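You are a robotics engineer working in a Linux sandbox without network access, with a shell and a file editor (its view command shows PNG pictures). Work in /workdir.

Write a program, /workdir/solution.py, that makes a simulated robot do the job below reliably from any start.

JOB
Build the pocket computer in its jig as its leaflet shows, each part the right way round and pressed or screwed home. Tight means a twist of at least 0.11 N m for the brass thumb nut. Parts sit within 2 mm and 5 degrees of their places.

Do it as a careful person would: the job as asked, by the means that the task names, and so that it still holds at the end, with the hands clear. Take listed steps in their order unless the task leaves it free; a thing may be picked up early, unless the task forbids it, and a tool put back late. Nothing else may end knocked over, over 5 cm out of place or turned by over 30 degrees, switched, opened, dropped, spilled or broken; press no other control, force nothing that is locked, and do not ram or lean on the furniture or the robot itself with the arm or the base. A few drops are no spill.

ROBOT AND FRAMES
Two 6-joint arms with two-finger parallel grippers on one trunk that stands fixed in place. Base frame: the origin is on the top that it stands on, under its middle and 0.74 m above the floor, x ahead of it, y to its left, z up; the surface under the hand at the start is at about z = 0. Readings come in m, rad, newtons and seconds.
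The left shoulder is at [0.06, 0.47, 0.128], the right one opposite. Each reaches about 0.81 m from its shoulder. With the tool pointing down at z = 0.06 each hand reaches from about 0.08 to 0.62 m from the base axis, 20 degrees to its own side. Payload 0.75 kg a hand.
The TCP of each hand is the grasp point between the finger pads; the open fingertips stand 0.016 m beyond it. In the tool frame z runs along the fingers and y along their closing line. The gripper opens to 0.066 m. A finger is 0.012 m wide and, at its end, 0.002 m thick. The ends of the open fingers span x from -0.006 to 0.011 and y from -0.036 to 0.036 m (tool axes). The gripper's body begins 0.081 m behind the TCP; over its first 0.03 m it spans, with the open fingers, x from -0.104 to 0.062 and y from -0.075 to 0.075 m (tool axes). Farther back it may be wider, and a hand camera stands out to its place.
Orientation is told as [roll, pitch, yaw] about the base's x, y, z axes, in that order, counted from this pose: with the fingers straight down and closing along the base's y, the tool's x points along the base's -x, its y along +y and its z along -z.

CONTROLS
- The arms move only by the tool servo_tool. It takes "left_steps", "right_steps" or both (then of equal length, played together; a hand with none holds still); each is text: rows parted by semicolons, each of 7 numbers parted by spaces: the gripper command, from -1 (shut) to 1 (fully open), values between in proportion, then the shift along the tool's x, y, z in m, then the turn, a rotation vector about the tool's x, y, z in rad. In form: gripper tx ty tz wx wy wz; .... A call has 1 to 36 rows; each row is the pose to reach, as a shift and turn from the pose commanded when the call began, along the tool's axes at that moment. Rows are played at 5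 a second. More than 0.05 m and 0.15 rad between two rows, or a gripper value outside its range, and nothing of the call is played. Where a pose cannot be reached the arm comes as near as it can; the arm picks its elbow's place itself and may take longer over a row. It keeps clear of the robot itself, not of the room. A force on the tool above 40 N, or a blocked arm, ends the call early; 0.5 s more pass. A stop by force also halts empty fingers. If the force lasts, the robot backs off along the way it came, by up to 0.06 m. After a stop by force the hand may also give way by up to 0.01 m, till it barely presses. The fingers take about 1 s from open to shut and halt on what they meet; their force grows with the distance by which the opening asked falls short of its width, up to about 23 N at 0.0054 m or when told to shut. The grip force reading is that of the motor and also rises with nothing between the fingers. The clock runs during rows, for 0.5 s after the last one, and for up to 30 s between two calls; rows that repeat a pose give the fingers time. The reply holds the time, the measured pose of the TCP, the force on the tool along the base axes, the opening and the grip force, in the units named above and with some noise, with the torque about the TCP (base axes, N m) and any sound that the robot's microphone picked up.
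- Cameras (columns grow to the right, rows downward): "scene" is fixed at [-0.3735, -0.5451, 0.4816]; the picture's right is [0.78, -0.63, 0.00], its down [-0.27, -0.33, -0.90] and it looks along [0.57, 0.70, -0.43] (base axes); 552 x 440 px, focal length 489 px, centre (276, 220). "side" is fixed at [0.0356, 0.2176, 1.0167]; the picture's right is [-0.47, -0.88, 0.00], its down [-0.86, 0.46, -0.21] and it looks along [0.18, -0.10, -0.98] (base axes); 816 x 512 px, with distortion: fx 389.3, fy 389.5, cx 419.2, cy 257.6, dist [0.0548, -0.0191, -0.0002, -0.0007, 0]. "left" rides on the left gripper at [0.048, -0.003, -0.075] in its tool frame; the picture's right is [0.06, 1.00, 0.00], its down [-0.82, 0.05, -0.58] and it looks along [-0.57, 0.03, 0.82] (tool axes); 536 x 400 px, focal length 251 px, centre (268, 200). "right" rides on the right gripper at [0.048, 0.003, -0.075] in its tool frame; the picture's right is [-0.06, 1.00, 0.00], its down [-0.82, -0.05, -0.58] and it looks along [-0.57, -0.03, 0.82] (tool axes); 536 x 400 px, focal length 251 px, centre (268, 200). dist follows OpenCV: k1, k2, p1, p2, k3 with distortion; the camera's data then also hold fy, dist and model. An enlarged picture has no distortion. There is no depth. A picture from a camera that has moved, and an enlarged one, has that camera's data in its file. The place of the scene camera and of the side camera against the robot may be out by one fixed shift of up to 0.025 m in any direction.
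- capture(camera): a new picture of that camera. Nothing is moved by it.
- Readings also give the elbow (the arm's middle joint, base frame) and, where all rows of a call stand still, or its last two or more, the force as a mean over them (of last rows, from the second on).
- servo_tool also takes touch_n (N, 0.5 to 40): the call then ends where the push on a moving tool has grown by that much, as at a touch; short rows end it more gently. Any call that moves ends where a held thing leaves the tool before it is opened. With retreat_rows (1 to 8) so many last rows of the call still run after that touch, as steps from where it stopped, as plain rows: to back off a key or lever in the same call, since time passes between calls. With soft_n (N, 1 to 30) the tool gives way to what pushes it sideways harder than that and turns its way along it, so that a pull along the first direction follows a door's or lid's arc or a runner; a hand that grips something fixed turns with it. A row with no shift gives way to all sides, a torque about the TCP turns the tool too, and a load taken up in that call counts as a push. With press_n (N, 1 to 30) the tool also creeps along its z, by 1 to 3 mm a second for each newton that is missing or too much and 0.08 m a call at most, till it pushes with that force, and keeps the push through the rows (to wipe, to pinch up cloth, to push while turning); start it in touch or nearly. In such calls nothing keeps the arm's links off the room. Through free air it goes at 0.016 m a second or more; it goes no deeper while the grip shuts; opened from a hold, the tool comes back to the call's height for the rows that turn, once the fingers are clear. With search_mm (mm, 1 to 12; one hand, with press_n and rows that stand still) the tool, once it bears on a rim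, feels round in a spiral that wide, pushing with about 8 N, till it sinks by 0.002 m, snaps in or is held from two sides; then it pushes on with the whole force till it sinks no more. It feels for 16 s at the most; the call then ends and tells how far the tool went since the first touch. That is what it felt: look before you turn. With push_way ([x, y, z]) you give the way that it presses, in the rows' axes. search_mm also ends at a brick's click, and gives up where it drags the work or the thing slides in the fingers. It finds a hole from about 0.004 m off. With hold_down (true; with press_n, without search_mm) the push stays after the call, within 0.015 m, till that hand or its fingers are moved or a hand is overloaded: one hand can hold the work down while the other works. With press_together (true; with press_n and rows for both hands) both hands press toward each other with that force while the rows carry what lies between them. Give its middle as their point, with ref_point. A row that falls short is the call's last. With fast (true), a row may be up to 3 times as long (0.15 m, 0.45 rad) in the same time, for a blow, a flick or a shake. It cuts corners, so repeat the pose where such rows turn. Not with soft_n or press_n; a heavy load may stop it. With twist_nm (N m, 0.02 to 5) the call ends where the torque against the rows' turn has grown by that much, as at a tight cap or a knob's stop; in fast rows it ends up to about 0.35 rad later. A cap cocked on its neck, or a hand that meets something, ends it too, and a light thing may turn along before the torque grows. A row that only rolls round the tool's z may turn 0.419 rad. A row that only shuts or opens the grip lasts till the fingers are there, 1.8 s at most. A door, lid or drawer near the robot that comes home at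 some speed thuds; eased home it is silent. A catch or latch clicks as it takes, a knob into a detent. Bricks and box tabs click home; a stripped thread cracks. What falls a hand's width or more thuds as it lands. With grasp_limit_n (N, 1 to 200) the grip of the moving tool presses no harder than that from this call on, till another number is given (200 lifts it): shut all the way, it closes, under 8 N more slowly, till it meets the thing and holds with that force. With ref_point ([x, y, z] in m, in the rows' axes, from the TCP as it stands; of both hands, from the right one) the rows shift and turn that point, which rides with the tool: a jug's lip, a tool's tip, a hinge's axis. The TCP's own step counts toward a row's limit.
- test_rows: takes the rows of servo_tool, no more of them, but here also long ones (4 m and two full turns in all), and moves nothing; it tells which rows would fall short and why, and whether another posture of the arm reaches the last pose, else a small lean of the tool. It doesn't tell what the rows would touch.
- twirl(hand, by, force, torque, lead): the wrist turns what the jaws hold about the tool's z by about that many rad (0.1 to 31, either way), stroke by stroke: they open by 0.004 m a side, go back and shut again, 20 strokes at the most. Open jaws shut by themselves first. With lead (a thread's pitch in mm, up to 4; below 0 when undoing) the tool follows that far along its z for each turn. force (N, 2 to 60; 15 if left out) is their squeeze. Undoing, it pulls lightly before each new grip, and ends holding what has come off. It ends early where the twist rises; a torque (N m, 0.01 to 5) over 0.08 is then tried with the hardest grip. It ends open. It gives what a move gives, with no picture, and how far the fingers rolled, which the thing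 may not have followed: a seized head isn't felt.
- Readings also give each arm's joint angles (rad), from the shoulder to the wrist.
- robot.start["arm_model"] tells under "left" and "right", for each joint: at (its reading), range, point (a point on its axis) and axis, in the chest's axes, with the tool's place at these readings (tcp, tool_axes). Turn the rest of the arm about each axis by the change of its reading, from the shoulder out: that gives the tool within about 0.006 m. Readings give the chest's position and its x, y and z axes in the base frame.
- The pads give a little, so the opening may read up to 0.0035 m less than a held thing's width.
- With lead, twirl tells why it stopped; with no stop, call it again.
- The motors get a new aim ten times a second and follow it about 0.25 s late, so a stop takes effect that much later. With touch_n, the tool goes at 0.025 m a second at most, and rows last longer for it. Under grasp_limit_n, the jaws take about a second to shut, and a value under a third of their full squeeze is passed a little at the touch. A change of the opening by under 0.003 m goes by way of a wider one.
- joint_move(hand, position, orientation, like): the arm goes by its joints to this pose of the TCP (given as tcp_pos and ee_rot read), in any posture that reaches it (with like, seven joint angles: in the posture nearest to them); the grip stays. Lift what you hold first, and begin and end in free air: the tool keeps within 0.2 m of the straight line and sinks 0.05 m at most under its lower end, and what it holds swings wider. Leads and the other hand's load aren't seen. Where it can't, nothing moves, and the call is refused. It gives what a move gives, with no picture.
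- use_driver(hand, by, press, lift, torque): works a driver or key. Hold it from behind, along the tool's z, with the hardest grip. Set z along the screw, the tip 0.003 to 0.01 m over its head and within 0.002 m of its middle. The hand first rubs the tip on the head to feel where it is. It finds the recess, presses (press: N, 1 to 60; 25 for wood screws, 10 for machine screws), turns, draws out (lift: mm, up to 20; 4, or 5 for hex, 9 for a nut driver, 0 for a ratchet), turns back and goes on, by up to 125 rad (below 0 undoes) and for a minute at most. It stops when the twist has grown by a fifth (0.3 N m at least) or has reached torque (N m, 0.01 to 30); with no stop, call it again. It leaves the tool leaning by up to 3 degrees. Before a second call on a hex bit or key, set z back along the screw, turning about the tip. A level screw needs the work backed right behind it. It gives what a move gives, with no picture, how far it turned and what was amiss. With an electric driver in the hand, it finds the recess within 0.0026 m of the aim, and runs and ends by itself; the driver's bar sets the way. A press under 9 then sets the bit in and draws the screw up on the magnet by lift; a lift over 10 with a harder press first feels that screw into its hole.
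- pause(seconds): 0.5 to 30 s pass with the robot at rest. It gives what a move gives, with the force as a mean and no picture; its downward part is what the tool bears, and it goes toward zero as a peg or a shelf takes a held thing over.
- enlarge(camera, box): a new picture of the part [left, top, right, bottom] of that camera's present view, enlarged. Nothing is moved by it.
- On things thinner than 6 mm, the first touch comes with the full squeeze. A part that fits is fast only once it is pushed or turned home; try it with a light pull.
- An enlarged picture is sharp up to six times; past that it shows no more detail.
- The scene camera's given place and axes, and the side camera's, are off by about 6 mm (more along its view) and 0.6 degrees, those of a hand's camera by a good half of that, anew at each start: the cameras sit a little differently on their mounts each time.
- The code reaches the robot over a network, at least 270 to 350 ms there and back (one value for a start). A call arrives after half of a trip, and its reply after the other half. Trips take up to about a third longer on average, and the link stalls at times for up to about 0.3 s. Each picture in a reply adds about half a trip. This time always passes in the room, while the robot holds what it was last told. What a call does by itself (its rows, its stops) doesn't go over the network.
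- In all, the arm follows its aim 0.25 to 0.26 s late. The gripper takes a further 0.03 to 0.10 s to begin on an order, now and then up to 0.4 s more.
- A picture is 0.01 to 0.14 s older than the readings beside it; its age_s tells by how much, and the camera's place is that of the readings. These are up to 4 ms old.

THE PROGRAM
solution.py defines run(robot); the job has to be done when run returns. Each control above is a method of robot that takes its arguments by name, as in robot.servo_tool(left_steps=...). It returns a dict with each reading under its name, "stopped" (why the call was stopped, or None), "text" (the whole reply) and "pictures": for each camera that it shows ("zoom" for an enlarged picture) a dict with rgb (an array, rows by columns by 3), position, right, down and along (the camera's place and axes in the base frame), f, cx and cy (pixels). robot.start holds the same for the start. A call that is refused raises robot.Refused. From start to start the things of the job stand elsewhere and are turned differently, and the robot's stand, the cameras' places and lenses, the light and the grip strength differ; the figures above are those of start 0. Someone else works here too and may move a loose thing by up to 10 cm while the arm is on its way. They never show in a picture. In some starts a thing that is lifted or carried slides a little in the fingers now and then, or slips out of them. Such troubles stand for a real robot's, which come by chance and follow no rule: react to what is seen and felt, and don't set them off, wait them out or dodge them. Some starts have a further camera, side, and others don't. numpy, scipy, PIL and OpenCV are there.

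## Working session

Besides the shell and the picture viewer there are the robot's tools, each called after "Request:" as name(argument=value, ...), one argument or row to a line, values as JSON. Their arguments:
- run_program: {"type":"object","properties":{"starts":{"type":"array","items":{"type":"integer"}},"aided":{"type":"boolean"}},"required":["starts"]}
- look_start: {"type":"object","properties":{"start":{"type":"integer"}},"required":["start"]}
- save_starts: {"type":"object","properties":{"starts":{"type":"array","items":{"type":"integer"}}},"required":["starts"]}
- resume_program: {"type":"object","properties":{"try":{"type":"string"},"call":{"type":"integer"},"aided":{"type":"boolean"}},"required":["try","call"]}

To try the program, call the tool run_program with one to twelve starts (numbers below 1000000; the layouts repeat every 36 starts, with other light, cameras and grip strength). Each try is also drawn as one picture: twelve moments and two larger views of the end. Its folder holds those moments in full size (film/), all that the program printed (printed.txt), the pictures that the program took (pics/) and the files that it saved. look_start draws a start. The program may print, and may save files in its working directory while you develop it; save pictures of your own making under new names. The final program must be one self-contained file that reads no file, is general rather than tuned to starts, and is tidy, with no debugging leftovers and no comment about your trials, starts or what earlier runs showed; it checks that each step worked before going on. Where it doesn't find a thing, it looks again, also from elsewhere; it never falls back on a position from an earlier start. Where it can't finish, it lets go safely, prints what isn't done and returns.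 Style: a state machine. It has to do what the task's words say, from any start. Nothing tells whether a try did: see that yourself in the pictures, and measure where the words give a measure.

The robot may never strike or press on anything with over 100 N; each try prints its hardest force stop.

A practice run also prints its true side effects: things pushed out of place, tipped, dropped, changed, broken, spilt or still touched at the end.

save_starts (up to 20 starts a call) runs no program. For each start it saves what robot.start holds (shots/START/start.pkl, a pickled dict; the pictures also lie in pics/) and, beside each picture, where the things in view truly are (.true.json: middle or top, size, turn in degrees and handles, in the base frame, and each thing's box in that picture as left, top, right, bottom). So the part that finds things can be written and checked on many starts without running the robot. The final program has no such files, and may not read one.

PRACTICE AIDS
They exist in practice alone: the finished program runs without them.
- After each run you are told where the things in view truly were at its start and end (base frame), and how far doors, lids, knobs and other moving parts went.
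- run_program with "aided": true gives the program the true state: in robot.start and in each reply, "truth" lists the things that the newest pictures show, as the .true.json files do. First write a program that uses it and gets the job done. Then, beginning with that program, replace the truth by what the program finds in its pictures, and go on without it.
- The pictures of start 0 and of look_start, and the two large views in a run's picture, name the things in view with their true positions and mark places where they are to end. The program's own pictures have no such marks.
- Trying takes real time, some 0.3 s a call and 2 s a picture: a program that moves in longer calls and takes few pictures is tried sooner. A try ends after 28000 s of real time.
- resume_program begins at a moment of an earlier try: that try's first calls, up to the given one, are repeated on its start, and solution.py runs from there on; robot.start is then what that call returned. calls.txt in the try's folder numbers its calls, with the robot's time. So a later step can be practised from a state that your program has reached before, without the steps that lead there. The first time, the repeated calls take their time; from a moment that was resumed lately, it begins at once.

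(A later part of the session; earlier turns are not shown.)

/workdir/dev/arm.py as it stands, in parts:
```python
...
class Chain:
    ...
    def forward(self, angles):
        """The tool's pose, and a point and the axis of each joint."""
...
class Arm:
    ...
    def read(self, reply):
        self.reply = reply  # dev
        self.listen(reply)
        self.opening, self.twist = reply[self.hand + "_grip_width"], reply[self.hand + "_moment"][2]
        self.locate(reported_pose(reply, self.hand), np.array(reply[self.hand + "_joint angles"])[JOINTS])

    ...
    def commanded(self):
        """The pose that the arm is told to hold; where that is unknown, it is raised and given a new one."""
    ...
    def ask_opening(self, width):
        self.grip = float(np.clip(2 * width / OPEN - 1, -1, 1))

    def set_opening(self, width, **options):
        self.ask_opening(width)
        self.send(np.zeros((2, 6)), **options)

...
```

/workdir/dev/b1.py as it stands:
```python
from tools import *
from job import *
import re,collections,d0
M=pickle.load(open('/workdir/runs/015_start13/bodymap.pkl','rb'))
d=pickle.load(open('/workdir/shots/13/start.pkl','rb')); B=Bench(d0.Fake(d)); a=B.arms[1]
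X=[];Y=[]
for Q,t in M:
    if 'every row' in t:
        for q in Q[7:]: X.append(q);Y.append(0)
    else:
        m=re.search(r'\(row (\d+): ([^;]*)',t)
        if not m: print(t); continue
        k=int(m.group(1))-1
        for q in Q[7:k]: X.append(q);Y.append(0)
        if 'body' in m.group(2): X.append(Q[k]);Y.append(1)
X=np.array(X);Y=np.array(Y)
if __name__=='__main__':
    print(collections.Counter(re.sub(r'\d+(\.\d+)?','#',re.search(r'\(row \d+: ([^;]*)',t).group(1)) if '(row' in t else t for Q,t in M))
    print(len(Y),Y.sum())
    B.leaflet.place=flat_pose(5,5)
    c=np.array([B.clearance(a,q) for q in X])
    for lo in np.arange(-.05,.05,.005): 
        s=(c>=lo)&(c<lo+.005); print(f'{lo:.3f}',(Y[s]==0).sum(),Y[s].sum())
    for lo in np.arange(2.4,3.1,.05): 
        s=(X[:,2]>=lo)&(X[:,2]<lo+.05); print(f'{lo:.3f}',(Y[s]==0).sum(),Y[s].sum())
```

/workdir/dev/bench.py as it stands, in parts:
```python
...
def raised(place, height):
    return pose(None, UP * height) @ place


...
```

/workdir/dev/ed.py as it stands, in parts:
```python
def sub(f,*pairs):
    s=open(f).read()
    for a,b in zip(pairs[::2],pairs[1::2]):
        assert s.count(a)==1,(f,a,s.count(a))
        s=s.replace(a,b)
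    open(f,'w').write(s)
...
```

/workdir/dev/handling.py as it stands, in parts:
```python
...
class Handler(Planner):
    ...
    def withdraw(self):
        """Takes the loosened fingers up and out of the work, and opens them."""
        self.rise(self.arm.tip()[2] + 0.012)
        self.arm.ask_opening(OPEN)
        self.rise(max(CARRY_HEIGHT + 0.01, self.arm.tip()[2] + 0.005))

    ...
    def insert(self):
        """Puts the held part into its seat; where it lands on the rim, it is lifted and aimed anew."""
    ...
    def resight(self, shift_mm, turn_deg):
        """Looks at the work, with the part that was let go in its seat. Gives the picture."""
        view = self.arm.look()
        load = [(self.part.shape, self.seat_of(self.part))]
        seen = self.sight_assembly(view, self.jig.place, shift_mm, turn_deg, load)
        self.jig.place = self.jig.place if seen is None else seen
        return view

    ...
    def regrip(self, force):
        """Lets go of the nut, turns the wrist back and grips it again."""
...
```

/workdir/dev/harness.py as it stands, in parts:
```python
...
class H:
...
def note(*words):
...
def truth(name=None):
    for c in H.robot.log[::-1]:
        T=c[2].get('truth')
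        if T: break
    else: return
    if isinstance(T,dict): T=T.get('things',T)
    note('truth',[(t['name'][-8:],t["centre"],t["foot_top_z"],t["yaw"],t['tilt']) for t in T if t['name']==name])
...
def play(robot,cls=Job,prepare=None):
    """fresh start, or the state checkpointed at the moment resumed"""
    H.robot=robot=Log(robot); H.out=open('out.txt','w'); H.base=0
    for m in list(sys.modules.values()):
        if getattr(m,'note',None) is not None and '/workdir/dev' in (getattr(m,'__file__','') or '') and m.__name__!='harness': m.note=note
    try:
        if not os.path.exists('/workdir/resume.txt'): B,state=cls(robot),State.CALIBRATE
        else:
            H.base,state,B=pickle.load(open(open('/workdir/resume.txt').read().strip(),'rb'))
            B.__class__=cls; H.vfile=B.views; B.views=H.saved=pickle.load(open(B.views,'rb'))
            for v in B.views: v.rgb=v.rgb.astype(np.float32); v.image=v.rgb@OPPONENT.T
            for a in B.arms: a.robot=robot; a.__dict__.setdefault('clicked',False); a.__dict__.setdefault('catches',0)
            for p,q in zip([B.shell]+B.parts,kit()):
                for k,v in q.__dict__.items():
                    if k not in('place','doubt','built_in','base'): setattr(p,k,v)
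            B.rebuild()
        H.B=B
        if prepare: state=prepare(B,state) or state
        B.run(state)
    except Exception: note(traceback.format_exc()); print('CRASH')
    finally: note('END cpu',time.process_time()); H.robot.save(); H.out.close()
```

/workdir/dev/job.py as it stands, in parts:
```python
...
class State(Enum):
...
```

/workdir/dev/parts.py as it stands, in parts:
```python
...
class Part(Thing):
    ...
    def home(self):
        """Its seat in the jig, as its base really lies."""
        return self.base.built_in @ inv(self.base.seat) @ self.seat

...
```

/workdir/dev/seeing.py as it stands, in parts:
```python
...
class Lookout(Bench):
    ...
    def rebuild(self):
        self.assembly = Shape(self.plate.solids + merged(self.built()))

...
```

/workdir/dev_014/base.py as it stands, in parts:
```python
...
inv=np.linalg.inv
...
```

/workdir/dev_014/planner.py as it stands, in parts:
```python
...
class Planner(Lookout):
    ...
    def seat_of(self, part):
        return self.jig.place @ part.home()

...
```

```bash
cd /workdir/dev; cat > b3.py <<'E'
from b1 import *
import itertools
T=[a.chain.forward(q) for q in X]; P0=a.chain.points[0]
tools=np.array([t[0] for t in T]); J=np.array([t[1] for t in T]); n=len(X)
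def tp(p): return tools[:,:3,:3]@np.array(p)+tools[:,:3,3]
def sd(P,q0,q1):
    w=(q1-q0); s=np.clip(((P-q0)*w).sum(1)/((w*w).sum(1)+1e-12),0,1)[:,None]; return norm(P-q0-s*w,axis=1)
def best(f,mask):
    # threshold maximizing covered positives - 3*false
    o=np.argsort(f); y=Y[o]; m=mask[o]; g=np.cumsum((y==1)*m-2.0*(y==0)*m); k=g.argmax(); return g[k],f[o][k],((y==1)*m)[:k+1].sum(),((y==0)*m)[:k+1].sum()
pts={(x,y,z):tp((x/1e3,y/1e3,z/1e3)) for x in (-100,-70,-40,0,25,50,75) for y in (-75,-40,0,40,75) for z in (15,-20,-60,-85,-110,-140,-200)}
base=lambda x,y,z: np.tile([P0[0]+x,P0[1]+y,z],(n,1))
body={('b',x,y,z0,z1):(base(x,y,z0),base(x,y,z1)) for x in (-.04,0,.04) for y in (-.04,0,.04) for z0,z1 in ((0,.001),(0,.04),(0,.08),(0,.128),(.127,.128))}
body['upper']=(J[:,1],J[:,2])
mask=np.ones(n,bool)
for it in range(8):
    r=[]
    for k,P in pts.items():
        for kb,(q0,q1) in body.items():
            f=sd(P,q0,q1); r.append((best(f,mask),k,kb))
    r.sort(key=lambda x:-x[0][0]); 
    for x in r[:3]: print(np.round(x[0],3),x[1:])
    (g,th,_,_),k,kb=r[0]; mask&=sd(pts[k],*body[kb])>th; print('left',(Y*mask).sum())
E
python b3.py
```

```text
[70.    0.15 88.    9.  ] ((0, -40, -60), ('b', 0, 0, 0, 0.04))
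[62.    0.14 86.   12.  ] ((0, -40, -85), ('b', 0, 0, 0, 0.08))
[57.    0.14 69.    6.  ] ((0, 40, -60), ('b', 0, 0, 0, 0.04))
left 134
[53.    0.14 65.    6.  ] ((0, 40, -60), ('b', 0, 0, 0, 0.04))
[46.    0.16 58.    6.  ] ((0, 40, -60), ('b', 0, 0, 0, 0.001))
[44.    0.15 52.    4.  ] ((0, 40, -85), ('b', 0, 0, 0, 0.04))
left 69
[10.    0.11 10.    0.  ] ((0, -40, 15), ('b', 0, 0, 0, 0.08))
[10.    0.11 10.    0.  ] ((0, -40, 15), ('b', 0, 0, 0, 0.128))
[10.    0.12 10.    0.  ] ((0, 40, 15), ('b', 0, 0, 0, 0.04))
left 59
[10.    0.12 10.    0.  ] ((0, 40, 15), ('b', 0, 0, 0, 0.04))
[10.    0.11 10.    0.  ] ((0, 40, 15), ('b', 0, 0, 0, 0.08))
[10.    0.11 10.    0.  ] ((0, 40, 15), ('b', 0, 0, 0, 0.128))
left 49
[8.   0.15 8.   0.  ] ((-100, 0, -140), ('b', -0.04, 0, 0, 0.04))
[ 8.   0.2 10.   1. ] ((0, 0, -200), ('b', 0, -0.04, 0, 0.08))
[7.   0.14 9.   1.  ] ((-100, 0, -60), ('b', -0.04, 0, 0, 0.001))
left 41
[6.   0.26 6.   0.  ] ((0, 0, -200), ('b', 0, -0.04, 0, 0.001))
[6.   0.23 6.   0.  ] ((0, 0, -200), ('b', 0, -0.04, 0, 0.04))
[6.  0.2 8.  1. ] ((0, 0, -200), ('b', 0, -0.04, 0, 0.08))
left 35
[6.   0.11 6.   0.  ] ((50, 75, -20), ('b', 0, -0.04, 0, 0.04))
[5.   0.11 5.   0.  ] ((50, 75, 15), ('b', 0, -0.04, 0, 0.001))
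[5.   0.08 5.   0.  ] ((50, 75, -20), ('b', 0, 0, 0, 0.04))
left 29
[3.   0.08 3.   0.  ] ((-100, -75, -85), ('b', 0.04, 0.04, 0, 0.001))
[3.  0.1 3.  0. ] ((-100, -75, -110), ('b', 0.04, 0.04, 0, 0.001))
[3.   0.08 3.   0.  ] ((-70, -75, -85), ('b', 0.04, 0.04, 0, 0.001))
left 26
```

```bash
cd /workdir/dev; cat > b4.py <<'E'
from b1 import *
from scipy.optimize import minimize
T=[a.chain.forward(q) for q in X]; P0=a.chain.points[0]
tools=np.array([t[0] for t in T]); J=np.array([t[1] for t in T]); n=len(X)
fing=FINGER_SPHERES+(0,.033,0,0); S=np.vstack([HAND_SPHERES,fing,fing*(1,-1,1,1)])
C=np.einsum('nij,kj->nki',tools[:,:3,:3],S[:,:3])+tools[:,None,:3,3]-P0*(1,1,0)
def cyl(C,R,H,cx=0,cy=0):
    d=np.stack([norm(C[...,:2]-(cx,cy),axis=-1)-R,C[...,2]-H],-1); return norm(np.maximum(d,0),axis=-1)+np.minimum(d.max(-1),0)
def bx(C,a,b,H):
    d=np.stack([C[...,0]-a,C[...,1]-b,C[...,2]-H],-1); return norm(np.maximum(d,0),axis=-1)+np.minimum(d.max(-1),0)
def cap(C,R,H):
    return norm(C-np.clip(C[...,2:],0,H)*UP,axis=-1)-R
models={'cyl':(lambda p:cyl(C,*p[:2]),[.1,.08]),'cylc':(lambda p:cyl(C,*p[:4]),[.1,.08,0,0]),'box':(lambda p:bx(C,*p[:3]),[.1,.1,.08]),'cap':(lambda p:cap(C,*p[:2]),[.1,.05]),
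 'cyl2':(lambda p:np.minimum(cyl(C,*p[:2]),cyl(C,*p[2:4])),[.1,.05,.06,.13])}
for name,(f,p0) in models.items():
  for free in (0,1):
    k=len(p0); grp=np.array([0,1,1,1,0,2,3,4,5,6,7,8,9,7,8,9])
    def gap(p): return (f(p)-S[:,3]-(p[k:][grp] if free else 0)).min(1)
    def loss(p): return np.logaddexp(0,gap(p)*(2*Y-1)/.003).sum()+(p[k:]**2).sum()/.02**2
    r=minimize(loss,np.r_[p0,np.zeros(10*free)],method='Powell'); g=gap(r.x)
    print(name,round(r.fun),((g<0)!=Y).sum(),(r.x*1e3).round(),'max gap of hit',g[Y==1].max().round(3),'min gap ok',g[Y==0].min().round(3))
E
python b4.py
```

```text
cyl 200 82 [105.  83.] max gap of hit 0.025 min gap ok -0.015
cyl 177 65 [106.  79.  -1.  15.  -2.   7.  -0.   0.  -0.  -2.   4.   4.] max gap of hit 0.021 min gap ok -0.013
cylc 190 76 [120.  83.  -7. -15.] max gap of hit 0.022 min gap ok -0.013
cylc 169 59 [109.  77.  -5. -12.   7.  24.   3.  11.  -0.  -0.  -0.   5.  12.  12.] max gap of hit 0.02 min gap ok -0.011
box 393 152 [82. 88. 90.] max gap of hit 0.021 min gap ok -0.015
box 249 77 [28. 29. 49. 77.  0. 61. 67. -0. -0.  0.  0. 79. -0.] max gap of hit 0.016 min gap ok -0.016
cap 212 93 [113.  27.] max gap of hit 0.009 min gap ok -0.018
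cap 166 70 [103.  39.  10.  -0.  -5.  -7.  28.  -0.  -0.   4.  10.  -0.] max gap of hit 0.011 min gap ok -0.013
cyl2 168 73 [105.  81.  68. 123.] max gap of hit 0.011 min gap ok -0.015
cyl2 156 54 [108.  74.  84. 118.   5.  14. -18. -15.  18.  26.  -0.  -6.   7.   2.] max gap of hit 0.012 min gap ok -0.013
```

```bash
cd /workdir/dev; cat ed.py; python - <<'E'
from ed import *
sub('harness.py',"""            B.rebuild()
        H.B=B""","""            B.rebuild()
            for a in B.arms:
                q=a.posture; a.read(robot.start)
                if abs(q-a.posture).max()>.03: a.command=None; note('resume mismatch',a.hand,q,a.posture)
        H.B=B""")
E
cat > /workdir/solution.py <<'E'
import sys; sys.path.insert(0,'/workdir/dev')
from harness import *
class X(Job):
    def watch_work(self):
        r=super().watch_work(); truth(self.part.name); return r
    def inspect(self):
        try: super().inspect()
        finally: truth(self.part.name)
    def entered(self,place):
        if self.part.fastening==THREAD and self.in_hand is None:
            m=inv(self.seat_of(self.part))@place
            return norm(m[:2,3])<.007 and place[2,3]>.02
        return super().entered(place)
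    def on_recover(self):
        if self.part.fastening==THREAD and getattr(self,'screwing',False):
            self.in_hand=None; self.arm.set_opening(.025); self.withdraw(); self.screwing=False
            self.part.built_in=self.part.home(); self.part.place=None; self.rebuild(); return State.NEXT_PART
        return super().on_recover()
    def screw(self):
        a=self.arm; self.part.place=self.seat_of(self.part); first=self.part is self.parts[7]; self.screwing=True
        if self.in_hand is None:
            a.ask_opening(.025)
            self.go(raised(self.seat_of(self.part)@self.move.hold.tool,.02)); self.resight(1,.3)
            self.go(raised(self.seat_of(self.part)@self.move.hold.tool,.012)); self.resight(1,.3)
        def roll(t,tag):
            try: a.roll(t)
            except Setback as e:
                note('stop',e); a.set_opening(.025); a.commanded(); return False
            note(tag,t,'lag',1e3*(t-a.clockwise*a.posture[5]),a); truth(self.part.name); return True
        for k in range(2 if first else 9):
            self.regrip(5)
            all(roll(t,f'light{k}') for t in (0,STROKE))
        for f in ((8,12,16,200) if first else (200,)):
            self.regrip(f)
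            for t in ((.01,.02,.03,.04,.06,.1,.2,.4,.8) if first else (.01,.02,.03,.04,.05,.06,.08,.1,.13,.16,.2,.25,.3,.4,.5,.7,1,1.5,2,3)):
                if not roll(t-STROKE,f'tight{f}'): break
        self.screwing=False
def prepare(B,state):
    B.parts[1].landmark=False; B.rebuild()
def run(robot): play(robot,X,prepare)
E
cat /workdir/resume.txt
```

```text
def sub(f,*pairs):
    s=open(f).read()
    for a,b in zip(pairs[::2],pairs[1::2]):
        assert s.count(a)==1,(f,a,s.count(a))
        s=s.replace(a,b)
    open(f,'w').write(s)
def between(f,a,b,new):
    s=open(f).read(); i=s.index(a); j=s.index(b,i) if b else len(s); open(f,'w').write(s[:i]+new+s[j:])
/workdir/runs/014_start13/ck/635.pkl
```

Request:
resume_program(
  try="014_start13",
  call=635,
  aided=true,
)

```text
start 13: the program ran to its end; ended at 2532 s after 918 calls; force stops 0; side effects: none; picture: runs/016_start13/film.png
truly, at the start (base frame, m): main board middle [0.208, -0.177, 0.005], turned -98.0 degrees; round speaker middle [0.11, -0.201, 0.006], turned -8.0 degrees; middle frame middle [0.198, 0.27, 0.012], turned -16.0 degrees; processor module middle [0.331, -0.349, 0.004], turned 152.0 degrees; copper heat sink middle [0.074, -0.283, 0.005], turned -37.0 degrees; lithium cell middle [0.418, -0.054, 0.009], turned -128.0 degrees; lithium cell middle [0.419, 0.326, 0.009], turned -73.0 degrees; brass thumb nut middle [0.184, -0.262, 0.006], turned 175.0 degrees; brass thumb nut middle [0.305, -0.126, 0.006], turned 33.0 degrees; screen unit middle [0.365, 0.201, 0.006], turned 102.0 degrees; keyboard unit middle [0.389, -0.22, 0.006], turned -103.0 degrees; back shell middle [0.245, 0.0, 0.023], turned -90.0 degrees; pocket computer leaflet middle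 [0.566, -0.006, 0.133], turned -88.0 degrees; yellow banana plug middle [0.241, -0.458, 0.006], turned -1.0 degrees; red banana plug middle [0.175, -0.438, 0.006], turned -1.0 degrees; black banana plug middle [0.305, -0.483, 0.006], turned -1.0 degrees
truly, at the end (base frame, m): main board middle [0.276, 0.001, 0.018], turned -90.0 degrees; round speaker middle [0.273, -0.029, 0.021], turned -98.0 degrees; middle frame middle [0.246, 0.001, 0.02], turned -90.0 degrees; processor module middle [0.536, -0.364, 0.004], turned 120.0 degrees; copper heat sink middle [0.273, 0.026, 0.022], turned -89.0 degrees; lithium cell middle [0.212, 0.028, 0.02], turned -90.0 degrees; lithium cell middle [0.212, -0.028, 0.02], turned -90.0 degrees; brass thumb nut middle [0.245, 0.062, 0.037], turned 34.0 degrees; brass thumb nut middle [0.245, -0.048, 0.037], turned -106.0 degrees; screen unit middle [0.282, 0.0, 0.034], turned -90.0 degrees; keyboard unit middle [0.209, 0.001, 0.034], turned -90.0 degrees; yellow banana plug middle [0.241, -0.458, 0.006], turned -1.0 degrees; red banana plug middle [0.175, -0.438, 0.006], turned -1.0 degrees; black banana plug middle [0.305, -0.483, 0.006], turned -1.0 degrees; scorched board middle [0.25, 0.605, 0.008], turned -97.0 degrees; green banana plug middle [0.274, -0.628, 0.006], turned -1.0 degrees
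The pocket computer is built.
```

```bash
cd /workdir; cut -c1-210 runs/016_start13/out.txt | grep -v "truth\|straddle" | head -150
```

```text
#635 resume mismatch left [1.13 0.29 1.47 0.06 1.37 1.18] [ 1.13  0.35  1.53  0.05  1.25 -0.39] 
#635 STATE State.PLAN brass thumb nut 
#635 plan left 0 1.52 False [240.46  63.91  27.88] [238.26  63.42  31.9 ] 
#639 jig [0.00 s0.69 n568 l0.00 v0.00 f0.0] [-2.13  0.11 -0.1  -0.09 -0.19 -0.02]  o001
#639 base back shell [0.00 s0.75 n663 l0.00 v0.00 f0.0] [-0.01 -0.02  0.   -0.   -0.    0.02]  o002
#639 STATE State.SCREW brass thumb nut 
#641 jig [0.00 s0.60 n418 l0.00 v0.00 f0.0] [-0.4   0.15 -0.06 -0.04 -0.06  0.05]  o003
#643 jig [0.00 s0.61 n401 l0.00 v0.00 f0.0] [ 1.22  0.56 -0.46  0.09  0.05  0.05]  o004
#649 light0 0 lag 9.20 F[ 1. -3. -0.] Mz 0.14 w14.3 
#650 stop stopped in row 10 (left hand): the held thing left the tool; the commanded pose is now the measured one 
#661 light1 0 lag 6.37 F[ 1. -2.  0.] Mz 0.13 w14.3 
#662 stop stopped in row 7 (left hand): the held thing left the tool; the commanded pose is now the measured one 
#671 tight8 -2.69 lag 4.80 F[ 1. -2.  0.] Mz 0.07 w13.3 
#672 tight8 -2.68 lag 11.90 F[ 1. -3. -0.] Mz 0.16 w13.3 
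#673 tight8 -2.67 lag 8.75 F[ 0. -2.  0.] Mz 0.12 w13.3 
#674 tight8 -2.66 lag 4.54 F[ 0. -1. -0.] Mz 0.14 w13.3 
#675 tight8 -2.64 lag 9.24 F[ 1. -2. -0.] Mz 0.2 w13.3 
#676 tight8 -2.60 lag 14.27 F[ 1. -1. -0.] Mz 0.23 w13.3 
#677 tight8 -2.50 lag 16.24 F[ 2. -4. -1.] Mz 0.17 w13.3 
#678 tight8 -2.30 lag 14.88 F[ 1. -2. -2.] Mz 0.2 w13.9 
#679 tight8 -1.90 lag 8.49 F[-0.  0. -1.] Mz 0.1 w13.9 
#684 tight12 -2.69 lag 2.81 F[-1.  2.  0.] Mz 0.04 w13.6 
#685 tight12 -2.68 lag 10.43 F[ 2. -6.  2.] Mz 0.09 w13.6 
#686 tight12 -2.67 lag -1.91 F[ 0. -1.  0.] Mz 0.06 w13.6 
#687 tight12 -2.66 lag 8.09 F[-1.  1.  0.] Mz 0.12 w13.6 
#688 tight12 -2.64 lag 5.53 F[-2.  3.  0.] Mz 0.06 w13.3 
#689 tight12 -2.60 lag 3.31 F[-2.  2.  0.] Mz 0.09 w13.3 
#690 tight12 -2.50 lag 11.60 F[-2.  3.  0.] Mz 0.26 w13.3 
#691 tight12 -2.30 lag 11.17 F[-1.  1.  0.] Mz 0.12 w13.9 
#692 tight12 -1.90 lag 5.20 F[-1.  1.  0.] Mz 0.08 w13.6 
#698 tight16 -2.69 lag 2.79 F[ 0. -1.  0.] Mz 0.05 w13.6 
#699 tight16 -2.68 lag 12.63 F[ 0. -2. -0.] Mz 0.12 w13.6 
#700 tight16 -2.67 lag 5.40 F[-0. -1. -0.] Mz 0.08 w13.3 
#701 tight16 -2.66 lag 5.93 F[ 0. -2. -0.] Mz 0.12 w13.3 
#702 tight16 -2.64 lag 8.55 F[ 0. -2.  0.] Mz 0.17 w13.3 
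#703 tight16 -2.60 lag 9.40 F[-0. -0.  0.] Mz 0.2 w13.3 
#704 tight16 -2.50 lag 7.94 F[ 2. -6.  0.] Mz 0.15 w13.3 
#705 tight16 -2.30 lag 8.56 F[ 1. -4. -0.] Mz 0.2 w13.6 
#706 tight16 -1.90 lag 11.51 F[ 0. -1.  0.] Mz 0.17 w13.6 
#711 tight200 -2.69 lag 1.04 F[ 3. -6.  0.] Mz -0.02 w13.3 
#712 tight200 -2.68 lag 8.01 F[ 2. -5.  0.] Mz 0.15 w13.3 
#713 tight200 -2.67 lag 9.38 F[ 2. -5.  0.] Mz 0.15 w13.3 
#714 tight200 -2.66 lag 10.23 F[ 0. -2.  0.] Mz 0.15 w13.3 
#715 tight200 -2.64 lag 15.51 F[ 0. -1.  0.] Mz 0.17 w13.3 
#716 tight200 -2.60 lag 4.98 F[ 1. -4. -0.] Mz 0.13 w13.0 
#717 tight200 -2.50 lag 12.61 F[-1.  1.  0.] Mz 0.21 w12.7 
#718 tight200 -2.30 lag 14.31 F[ 1. -3. -0.] Mz 0.23 w12.7 
#719 tight200 -1.90 lag 14.46 F[ 1. -5.  0.] Mz 0.31 w13.3 
#723 STATE State.PRESS brass thumb nut 
#723 STATE State.INSPECT brass thumb nut 
#724 jig [0.00 s0.69 n632 l0.00 v0.00 f0.0] [ 0.88 -1.18  0.17 -0.09  0.2  -0.43]  o005
#724 INSPECT brass thumb nut [0.88 s0.84 n43 l0.93 v1.00 f1.0] [0.89 0.44 0.14 0.   0.07 0.  ] 0  o006
#724 STATE State.NEXT_PART brass thumb nut 
#724 STATE State.PLAN brass thumb nut 
#724 plan right 0 0.00 False [ 295.18 -124.79    2.59] [238.43 -46.57  31.9 ] 
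#727 jig [0.00 s0.69 n767 l0.00 v0.00 f0.0] [-0.58 -0.58 -0.16  0.29  0.06 -0.36]  o007
#727 base back shell [0.00 s0.73 n726 l0.00 v0.00 f0.0] [-0.01 -0.01 -0.    0.    0.   -0.01]  o008
#727 STATE State.TAKE brass thumb nut 
#729 follow brass thumb nut [0.89 s0.84 n38 l0.94 v1.00 f1.0] [ 3.29 -0.13 -2.32 -0.    0.02 -0.  ]  o009
#731 follow brass thumb nut [0.90 s0.84 n51 l0.97 v1.00 f1.0] [ 1.47  0.11 -2.65  0.07 -0.42  0.  ]  o010
#733 push 4 [ 1.18 -2.28 -2.64  0.71 -0.03 -0.1 ] F[-1. -1.  3.] Mz -0.09 w24.8 
#734 push 4 [ 1.27 -2.08 -2.54  0.71 -0.03 -0.1 ] F[-0. -2.  8.] Mz 0.11 w24.2 
#735 push 7 [ 1.27 -1.98 -2.51  0.48 -0.14 -0.1 ] F[ 0. -0. 15.] Mz 0.03 w23.9 
#736 felt 2.71 0.30 
#737 follow brass thumb nut [0.71 s0.53 n62 l0.95 v1.00 f1.0] [-1.27  0.37 -0.07  0.02  0.02  0.  ]  o011
#737 take miss [ 0.12 -2.15 -0.52  0.62 -0.07 -0.05] 
#739 push 4 [ 0.93 -1.62 -0.56  0.22  0.02  0.11] F[ 0. -0.  2.] Mz 0.06 w24.5 
#740 push 4 [ 0.73 -1.02  0.16  0.04 -0.03 -0.12] F[-0. -0. 10.] Mz -0.1 w23.9 
#741 push 4 [ 0.71 -1.04  0.17  0.15 -0.15 -0.11] F[-1. -1. 12.] Mz 0.05 w24.2 
#742 push 7 [ 0.82 -1.04  0.18  0.04 -0.15 -0.06] F[-1. -2. 12.] Mz 0.17 w23.9 
#743 felt 0.03 0.26 
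#744 follow brass thumb nut [0.76 s0.60 n60 l0.95 v1.00 f1.0] [ 0.    0.01 -0.02  0.01  0.02 -0.  ]  o012
#744 take miss [ 0.81 -1.34 -0.55  0.29 -0.17 -0.03] 
#745 closed 12.70 
#746 gripped brass thumb nut [0.81 s0.71 n48 l0.92 v0.98 f1.0] [ 1.34 -1.58  0.04  0.07  0.1  -0.  ]  o013
#746 STATE State.INSERT brass thumb nut 
#749 held brass thumb nut [0.83 s0.73 n44 l0.94 v0.97 f1.0] [0.84 s0.76 n46 l0.94 v0.98 f1.0] [ 0.06 -0.01 -0.04  0.    0.08  0.  ]  o014
#749 jig [0.00 s0.72 n576 l0.00 v0.00 f0.0] [ 0.93  0.    0.1  -0.04 -0.13  0.16]  o015
#749 misfit [-0.17 -0.03 25.77  0.04 -0.07  0.11] 
#751 held brass thumb nut [0.87 s0.80 n41 l0.93 v0.97 f1.0] [0.86 s0.79 n43 l0.93 v0.98 f1.0] [ 0.03 -0.03  0.04 -0.    0.02 -0.  ]  o016
#751 jig [0.00 s0.73 n534 l0.00 v0.00 f0.0] [ 1.04 -0.16  0.   -0.06 -0.11  0.12]  o017
#751 misfit [ 3.   -1.79 13.45 -0.15 -0.44 -0.04] 
#753 held brass thumb nut [0.90 s0.86 n42 l0.94 v0.98 f1.0] [0.88 s0.83 n46 l0.93 v0.98 f1.0] [ 0.04 -0.01  0.01 -0.02  0.05 -0.  ]  o018
#753 jig [0.00 s0.70 n520 l0.00 v0.00 f0.0] [ 0.91 -0.26  0.13 -0.05 -0.1   0.07]  o019
#753 misfit [-0.07  0.65 13.27  0.45  0.47  0.14] 
#754 push 4 [ -0.12   0.22 -10.81  -0.33   0.07   0.33] F[1. 0. 3.] Mz 0.07 w12.7 
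#755 push 4 [-1.39 -0.39 -8.97 -0.05 -0.39  0.31] F[-3. -6.  3.] Mz -0.13 w12.7 
#756 push 4 [-1.2  -0.29 -8.89 -0.05 -0.5   0.31] F[-4. -9.  6.] Mz -0.12 w12.7 
#757 push 7 [-0.8  -0.29 -8.59 -0.05 -0.5   0.31] F[-2. -5.  8.] Mz -0.14 w12.7 
#758 held brass thumb nut [0.90 s0.87 n45 l0.93 v0.97 f1.0] [0.89 s0.87 n46 l0.92 v0.98 f1.0] [ 0.04 -0.04  0.01 -0.01  0.04 -0.  ]  o020
#758 jig [0.00 s0.71 n531 l0.00 v0.00 f0.0] [ 0.64 -0.22  0.2  -0.06 -0.07  0.04]  o021
#758 misfit [ 2.   -0.49  9.18 -0.02 -0.61 -0.24] 
#758 PECK failed [0. 0.] 
#761 held brass thumb nut [0.82 s0.71 n45 l0.94 v0.98 f1.0] [0.84 s0.76 n49 l0.94 v0.98 f1.0] [ 0.03 -0.03  0.07 -0.01  0.01 -0.  ]  o022
#761 jig [0.00 s0.73 n532 l0.00 v0.00 f0.0] [ 0.82 -0.34  0.17 -0.08 -0.08  0.11]  o023
#761 misfit [ 0.55  0.21 14.28  0.49  0.25 -0.06] 
#762 push 4 [-1.14 -0.08 -8.99 -0.25 -0.26 -0.03] F[-1. -1.  2.] Mz -0.14 w12.7 
#763 push 4 [-0.94 -0.08 -8.69 -0.25 -0.26  0.02] F[-1. -4.  8.] Mz -0.03 w12.7 
#764 push 7 [ 0.28  0.66 -4.47 -0.36 -0.09 -0.02] F[1. 0. 8.] Mz 0.03 w12.7 
#765 push 4 [ 0.28  0.66 -4.47 -0.37 -0.15 -0.02] F[-1. -4.  7.] Mz 0.06 w12.7 
#766 push 7 [ 0.28  0.66 -4.47 -0.37 -0.15 -0.02] F[-1. -5. 10.] Mz 0.04 w12.7 
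#767 held brass thumb nut [0.87 s0.81 n43 l0.94 v0.97 f1.0] [0.87 s0.81 n48 l0.93 v0.98 f1.0] [ 0.07 -0.01  0.13 -0.01  0.06  0.  ]  o024
#767 jig [0.00 s0.72 n517 l0.00 v0.00 f0.0] [ 0.96 -0.34  0.1  -0.08 -0.09 -0.03]  o025
#767 misfit [ 0.88  0.64  5.02  0.26 -0.21  0.15] 
#767 STATE State.SCREW brass thumb nut 
#773 light0 0 lag 4.24 F[-1. -4.  0.] Mz 0.14 w13.6 
#774 light0 2.70 lag 8.62 F[ 0. -2.  0.] Mz 0.13 w13.3 
#780 light1 0 lag 9.20 F[ 1.  1. -0.] Mz 0.14 w13.9 
#781 light1 2.70 lag 5.28 F[ 1. -1.  0.] Mz 0.21 w13.9 
#790 light2 0 lag 8.61 F[1. 0. 0.] Mz 0.15 w13.9 
#791 light2 2.70 lag 7.23 F[3. 5. 1.] Mz 0.15 w13.9 
#799 light3 0 lag 6.17 F[2. 4. 0.] Mz 0.1 w14.3 
#800 light3 2.70 lag 1.88 F[2. 5. 1.] Mz 0.02 w14.3 
#811 light4 0 lag 11.13 F[-0. -2.  0.] Mz 0.19 w13.6 
#812 light4 2.70 lag 9.51 F[-0. -2. -0.] Mz 0.1 w13.6 
#818 light5 0 lag 14.14 F[ 0. -2.  0.] Mz 0.15 w13.6 
#819 light5 2.70 lag 7.83 F[2. 3. 1.] Mz 0.17 w13.6 
#828 light6 0 lag 9.96 F[2. 4. 0.] Mz 0.13 w13.9 
#829 light6 2.70 lag 8.76 F[2. 4. 0.] Mz 0.15 w13.9 
#836 light7 0 lag 12.39 F[ 0. -2.  0.] Mz 0.18 w14.3 
#837 stop stopped in row 7 (right hand): the held thing left the tool; the commanded pose is now the measured one 
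#851 light8 0 lag 10.04 F[-1. -5. -0.] Mz 0.13 w14.3 
#852 light8 2.70 lag 7.07 F[-1. -5. -0.] Mz 0.13 w13.9 
#860 tight200 -2.69 lag -5.69 F[1. 2. 0.] Mz -0.05 w13.0 
#861 tight200 -2.68 lag 4.31 F[ 0.  2. -0.] Mz -0.04 w13.0 
#862 tight200 -2.67 lag 13.28 F[-0. -1.  0.] Mz 0.08 w13.0 
#863 tight200 -2.66 lag 10.88 F[-1. -2.  0.] Mz 0.16 w13.0 
#864 tight200 -2.65 lag 10.46 F[-0. -2.  0.] Mz 0.15 w13.0 
#865 tight200 -2.64 lag 10.73 F[-0. -2.  0.] Mz 0.16 w13.0 
#866 tight200 -2.62 lag 8.80 F[-0. -2. -0.] Mz 0.15 w12.7 
#867 tight200 -2.60 lag 9.15 F[-0. -2.  0.] Mz 0.16 w12.7 
#868 tight200 -2.57 lag 13.72 F[-0. -2. -0.] Mz 0.12 w12.7 
#869 tight200 -2.54 lag 12.21 F[-0. -2. -0.] Mz 0.18 w12.7 
#870 tight200 -2.50 lag 13.15 F[1. 2. 0.] Mz 0.17 w12.7 
#871 tight200 -2.45 lag 15.67 F[1. 1. 0.] Mz 0.16 w12.7 
#872 tight200 -2.40 lag 8.13 F[ 1.  1. -0.] Mz 0.2 w12.7 
#873 tight200 -2.30 lag 12.75 F[ 1.  1. -0.] Mz 0.22 w12.7 
#874 tight200 -2.20 lag 11.69 F[1. 1. 0.] Mz 0.2 w13.0 
#875 tight200 -2.00 lag 14.27 F[-1. -4.  0.] Mz 0.35 w13.0 
#876 tight200 -1.70 lag 7.88 F[ 0.  0. -0.] Mz 0.23 w13.6 
#877 tight200 -1.20 lag 18.84 F[ 0.  0. -0.] Mz 0.36 w13.0 
#878 tight200 -0.70 lag 10.94 F[-0. -2.  0.] Mz 0.17 w13.3 
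#879 tight200 0.30 lag 10.52 F[ 0. -1.  0.] Mz 0.29 w12.7 
#883 STATE State.PRESS brass thumb nut 
#883 STATE State.INSPECT brass thumb nut 
#884 jig [0.00 s0.74 n457 l0.00 v0.00 f0.0] [-1.1   0.43 -0.21  0.25  0.01  0.11]  o026
#884 INSPECT brass thumb nut [0.81 s0.77 n43 l0.85 v1.00 f1.0] [0.33 0.42 0.19 0.02 0.04 0.  ] 0  o027
#884 STATE State.NEXT_PART brass thumb nut 
#884 STATE State.PLAN screen unit 
#884 plan left 0 0.00 False [367.22 209.22  -3.16] [274.47   0.66  27.9 ] 
```

View /workdir/runs/016_start13/film.png

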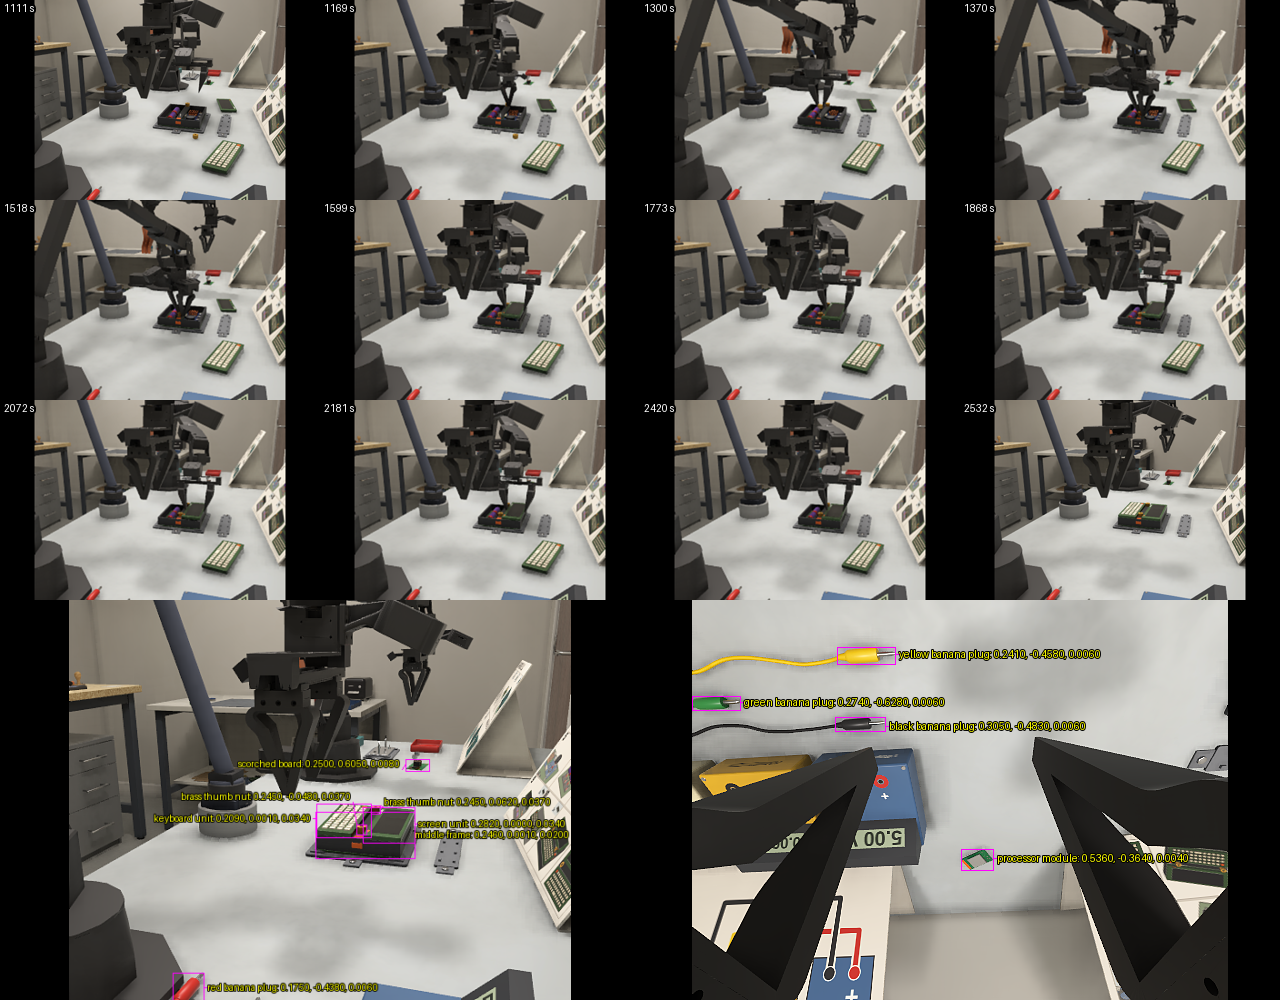

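```bash
cd /workdir; cut -c1-190 runs/016_start13/out.txt | awk '/STATE State.PLAN screen/{f=1} f' > /tmp/s.txt; wc -l /tmp/s.txt; head -70 /tmp/s.txt; grep -n "STATE\|SETBACK\|HEARD\|PECK" /tmp/s.txt
```

```text
933 /tmp/s.txt
#884 STATE State.PLAN screen unit 
#884 plan left 0 0.00 False [367.22 209.22  -3.16] [274.47   0.66  27.9 ] 
#887 jig [0.00 s0.75 n569 l0.00 v0.00 f0.0] [-1.06  0.07  0.12 -0.1  -0.16 -0.44]  o028
#887 base middle frame [0.00 s0.92 n463 l0.00 v0.00 f0.0] [-0.08 -0.03 -0.   -0.   -0.   -0.06]  o029
#887 STATE State.TAKE screen unit 
#889 follow screen unit [0.91 s0.92 n273 l0.91 v0.67 f1.0] [-7.32  9.72  0.77  0.05 -0.23 -1.48]  o030
#891 follow screen unit [0.97 s1.00 n352 l0.95 v0.64 f1.0] [ 0.24  0.02 -0.04  0.13 -0.21 -0.01]  o031
#893 follow screen unit [0.93 s0.91 n399 l0.96 v0.60 f1.0] [ 0.17 -0.12  0.22  0.14 -0.02 -0.  ]  o032
#893 take miss [ 1.67 -0.28  1.13  0.13  0.1  -0.1 ] 
#894 closed 54.60 
#895 gripped screen unit [0.95 s0.93 n375 l0.97 v0.60 f1.0] [ 0.66 -0.24 -0.04  0.16 -0.24  0.05]  o033
#895 STATE State.INSERT screen unit 
#898 held screen unit [0.92 s0.89 n374 l0.96 v0.59 f1.0] [0.92 s0.88 n373 l0.96 v0.59 f1.0] [ 0.02 -0.14  0.26 -0.24  0.3   0.09]  o034
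#898 jig [0.00 s0.83 n197 l0.00 v0.00 f0.0] [ 0.53  0.05  0.06 -0.05 -0.1  -0.  ]  o035
#898 misfit [ 0.45  3.6  32.63 -0.07  0.03 -0.12] 
#898 truth [('een unit', [0.284, 0.0, 0.068], [0.062, 0.074], -91.0, 0)] 
#900 held screen unit [0.91 s0.85 n374 l0.96 v0.59 f1.0] [0.90 s0.84 n372 l0.96 v0.59 f1.0] [-0.03 -0.14  0.28 -0.25  0.29  0.08]  o036
#900 jig [0.00 s0.67 n169 l0.00 v0.00 f0.0] [ 0.67  0.24  0.25 -0.06 -0.13  0.04]  o037
#900 misfit [-0.49  2.34  9.68 -0.08 -0.22 -0.13] 
#900 truth [('een unit', [0.283, 0.001, 0.045], [0.039, 0.052], -91.0, 0)] 
#902 held screen unit [0.90 s0.85 n374 l0.96 v0.59 f1.0] [0.90 s0.85 n373 l0.96 v0.59 f1.0] [-0.06 -0.16  0.3  -0.25  0.28  0.07]  o038
#902 jig [0.00 s0.68 n164 l0.00 v0.00 f0.0] [ 0.55  0.37  0.06 -0.03 -0.09  0.04]  o039
#902 misfit [-0.87  1.03  5.35 -0.21  0.29 -0.18] 
#902 truth [('een unit', [0.282, 0.001, 0.041], [0.035, 0.047], -91.0, 0)] 
#904 held screen unit [0.90 s0.84 n377 l0.96 v0.59 f1.0] [0.90 s0.84 n373 l0.96 v0.59 f1.0] [-0.01 -0.15  0.29 -0.28  0.31  0.08]  o040
#904 jig [0.00 s0.68 n174 l0.00 v0.00 f0.0] [ 0.38  0.35  0.08 -0.03 -0.08  0.02]  o041
#904 misfit [ 1.37 -0.04  6.44 -0.47 -0.36  0.01] 
#904 truth [('een unit', [0.281, -0.001, 0.042], [0.035, 0.049], -91.0, 1)] 
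#906 held screen unit [0.90 s0.84 n372 l0.96 v0.59 f1.0] [0.90 s0.84 n378 l0.96 v0.59 f1.0] [-0.03 -0.14  0.28 -0.2   0.29  0.07]  o042
#906 jig [0.00 s0.72 n162 l0.00 v0.00 f0.0] [ 0.37  0.3   0.1  -0.05 -0.07  0.02]  o043
#906 misfit [ 1.26  0.13  5.57 -0.3  -0.44 -0.02] 
#906 truth [('een unit', [0.281, -0.001, 0.041], [0.034, 0.048], -91.0, 1)] 
#908 held screen unit [0.91 s0.85 n376 l0.96 v0.59 f1.0] [0.90 s0.85 n377 l0.96 v0.59 f1.0] [-0.02 -0.13  0.25 -0.18  0.28  0.08]  o044
#908 jig [0.00 s0.72 n171 l0.00 v0.00 f0.0] [ 0.43  0.12  0.17 -0.08 -0.08  0.03]  o045
#908 misfit [ 1.41 -0.23  9.65 -0.17 -1.04  0.03] 
#908 truth [('een unit', [0.28, -0.001, 0.045], [0.038, 0.053], -91.0, 1)] 
#910 held screen unit [0.90 s0.85 n376 l0.96 v0.59 f1.0] [0.90 s0.85 n376 l0.96 v0.59 f1.0] [-0.01 -0.13  0.27 -0.19  0.29  0.08]  o046
#910 jig [0.00 s0.72 n170 l0.00 v0.00 f0.0] [ 0.32  0.25  0.12 -0.06 -0.07  0.02]  o047
#910 misfit [ 1.39 -0.22  8.24 -0.13 -1.11  0.03] 
#910 truth [('een unit', [0.28, -0.001, 0.044], [0.036, 0.051], -91.0, 1)] 
#912 held screen unit [0.90 s0.85 n374 l0.96 v0.59 f1.0] [0.90 s0.85 n374 l0.96 v0.59 f1.0] [-0.01 -0.15  0.29 -0.3   0.3   0.08]  o048
#912 jig [0.00 s0.70 n167 l0.00 v0.00 f0.0] [ 0.54  0.36  0.09 -0.03 -0.1   0.04]  o049
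#912 misfit [ 1.59  0.39  9.62 -0.35 -0.73 -0.  ] 
#912 truth [('een unit', [0.281, -0.001, 0.045], [0.038, 0.052], -91.0, 1)] 
#914 held screen unit [0.90 s0.84 n376 l0.96 v0.59 f1.0] [0.90 s0.85 n376 l0.96 v0.59 f1.0] [-0.   -0.14  0.27 -0.23  0.29  0.07]  o050
#914 jig [0.00 s0.77 n168 l0.00 v0.00 f0.0] [ 0.47  0.37  0.14 -0.04 -0.09  0.04]  o051
#914 misfit [-0.02 -1.04  9.52 -0.62 -0.35  0.03] 
#914 truth [('een unit', [0.28, 0.001, 0.045], [0.038, 0.052], -90.0, 1)] 
#915 push 4 [-1.86 -1.41 -5.86  0.5  -0.37  0.09] F[-0. -0.  2.] Mz 0.02 w54.6 
#916 push 4 [-0.16 -0.82 -1.39  0.54  0.66  0.11] F[-3.  6.  0.] Mz -0.04 w54.6 
#917 push 4 [-0.78 -0.86  1.41  0.25  0.26  0.11] F[ 1. -2.  6.] Mz 0.01 w54.6 
#918 push 4 [-0.88 -0.76  1.51  0.25  0.26  0.11] F[ 1. -3.  8.] Mz -0.03 w54.6 
#919 push 7 [-0.89 -0.76  1.6   0.13  0.26  0.11] F[ 1. -1.  9.] Mz -0.21 w54.6 
#920 held screen unit [0.90 s0.85 n367 l0.96 v0.60 f1.0] [0.90 s0.84 n363 l0.96 v0.60 f1.0] [-0.12  0.07 -0.   -0.34 -0.02 -0.19]  o052
#920 jig [0.00 s0.64 n158 l0.00 v0.00 f0.0] [ 0.03  1.11  0.18  0.09 -0.03  0.05]  o053
#920 misfit [ 0.16  0.21 -2.09 -0.36 -0.16 -0.3 ] 
#920 truth [('een unit', [0.281, 0.001, 0.034], [0.028, 0.04], -91.0, 0)] 
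#921 push 7 [-1.05 -1.14  1.97  0.37 -0.11  0.38] F[-0.  1. 10.] Mz -0.18 w54.6 
#922 push 10 [-1.06 -1.15  2.06  0.25 -0.16  0.38] F[ 3. -6. 13.] Mz -0.19 w54.6 
#923 push 14 [-0.96 -1.15  2.06  0.25 -0.17  0.27] F[ 1. -2. 15.] Mz -0.23 w54.6 
#924 push 18 [-0.97 -1.15  2.06  0.13 -0.28  0.22] F[ 3. -5. 20.] Mz -0.26 w54.6 
#925 push 23 [-0.86 -1.16  2.17  0.24 -0.29  0.17] F[-0.  3. 22.] Mz -0.26 w54.6 
#926 push 28 [-0.86 -1.16  2.27  0.24 -0.29  0.11] F[ 4. -6. 31.] Mz -0.33 w54.6 
#926 PECK failed [0. 0.] 
#929 held screen unit [0.90 s0.84 n374 l0.96 v0.59 f1.0] [0.90 s0.84 n375 l0.96 v0.59 f1.0] [-0.   -0.12  0.18 -0.07  0.35  0.11]  o054
#929 jig [0.00 s0.76 n166 l0.00 v0.00 f0.0] [ 0.06  0.33  0.02 -0.03  0.01  0.04]  o055
#929 misfit [-0.37  0.88  8.39  0.17  0.24  0.3 ] 
#929 truth [('een unit', [0.282, 0.001, 0.044], [0.038, 0.05], -90.0, 0)] 
#931 held screen unit [0.89 s0.83 n375 l0.97 v0.59 f1.0] [0.89 s0.83 n375 l0.96 v0.59 f1.0] [ 0.02 -0.11  0.17 -0.08  0.36  0.12]  o056
#931 jig [0.00 s0.78 n167 l0.00 v0.00 f0.0] [ 0.15  0.34  0.01 -0.03 -0.    0.05]  o057
1:#884 STATE State.PLAN screen unit 
5:#887 STATE State.TAKE screen unit 
12:#895 STATE State.INSERT screen unit 
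64:#926 PECK failed [0. 0.] 
90:#945 PECK failed [0. 0.] 
113:#961 PECK failed [0. 1.] 
144:#980 HEARD pop 
151:#985 PECK failed [ 0. -1.] 
178:#1003 PECK failed [1. 0.] 
202:#1020 PECK failed [-1.  0.] 
233:#1040 PECK failed [0. 0.] 
252:#1054 PECK failed [1.  1.5] 
281:#1074 PECK failed [-1.  -1.5] 
307:#1092 PECK failed [-1.   1.5] 
350:#1120 PECK failed [ 1.  -1.5] 
351:#1121 SETBACK the screen unit does not go into its seat 
352:#1121 STATE State.RECOVER screen unit 
359:#1135 STATE State.FIND screen unit 
361:#1137 STATE State.PLAN screen unit 
365:#1139 STATE State.TAKE screen unit 
372:#1147 STATE State.INSERT screen unit 
425:#1179 PECK failed [0. 0.] 
461:#1202 PECK failed [0. 0.] 
490:#1221 PECK failed [0. 1.] 
533:#1247 PECK failed [ 0. -1.] 
556:#1263 PECK failed [1. 0.] 
592:#1286 PECK failed [-1.  0.] 
615:#1302 PECK failed [0. 0.] 
643:#1321 PECK failed [1.  1.5] 
667:#1338 PECK failed [-1.  -1.5] 
701:#1359 PECK failed [-1.   1.5] 
735:#1380 PECK failed [ 1.  -1.5] 
736:#1381 SETBACK the screen unit does not go into its seat 
737:#1381 STATE State.RECOVER screen unit 
744:#1395 STATE State.FIND screen unit 
746:#1397 STATE State.PLAN screen unit 
750:#1399 STATE State.TAKE screen unit 
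757:#1407 STATE State.INSERT screen unit 
808:#1437 PECK failed [0. 0.] 
825:#1449 HEARD snap 
827:#1453 STATE State.PRESS screen unit 
867:#1498 STATE State.INSPECT screen unit 
871:#1499 STATE State.NEXT_PART screen unit 
872:#1499 STATE State.PLAN keyboard unit 
876:#1502 STATE State.TAKE keyboard unit 
885:#1512 STATE State.INSERT keyboard unit 
886:#1513 SETBACK stopped in row 7 (right hand): the held thing left the tool; the commanded pose is now the measured one 
887:#1513 STATE State.RECOVER keyboard unit 
888:#1519 STATE State.FIND keyboard unit 
890:#1521 STATE State.PLAN keyboard unit 
894:#1523 STATE State.TAKE keyboard unit 
903:#1533 STATE State.INSERT keyboard unit 
924:#1547 HEARD snap 
926:#1551 STATE State.PRESS keyboard unit 
927:#1551 STATE State.INSPECT keyboard unit 
931:#1552 STATE State.NEXT_PART keyboard unit 
932:#1552 STATE State.FINISH None 
```

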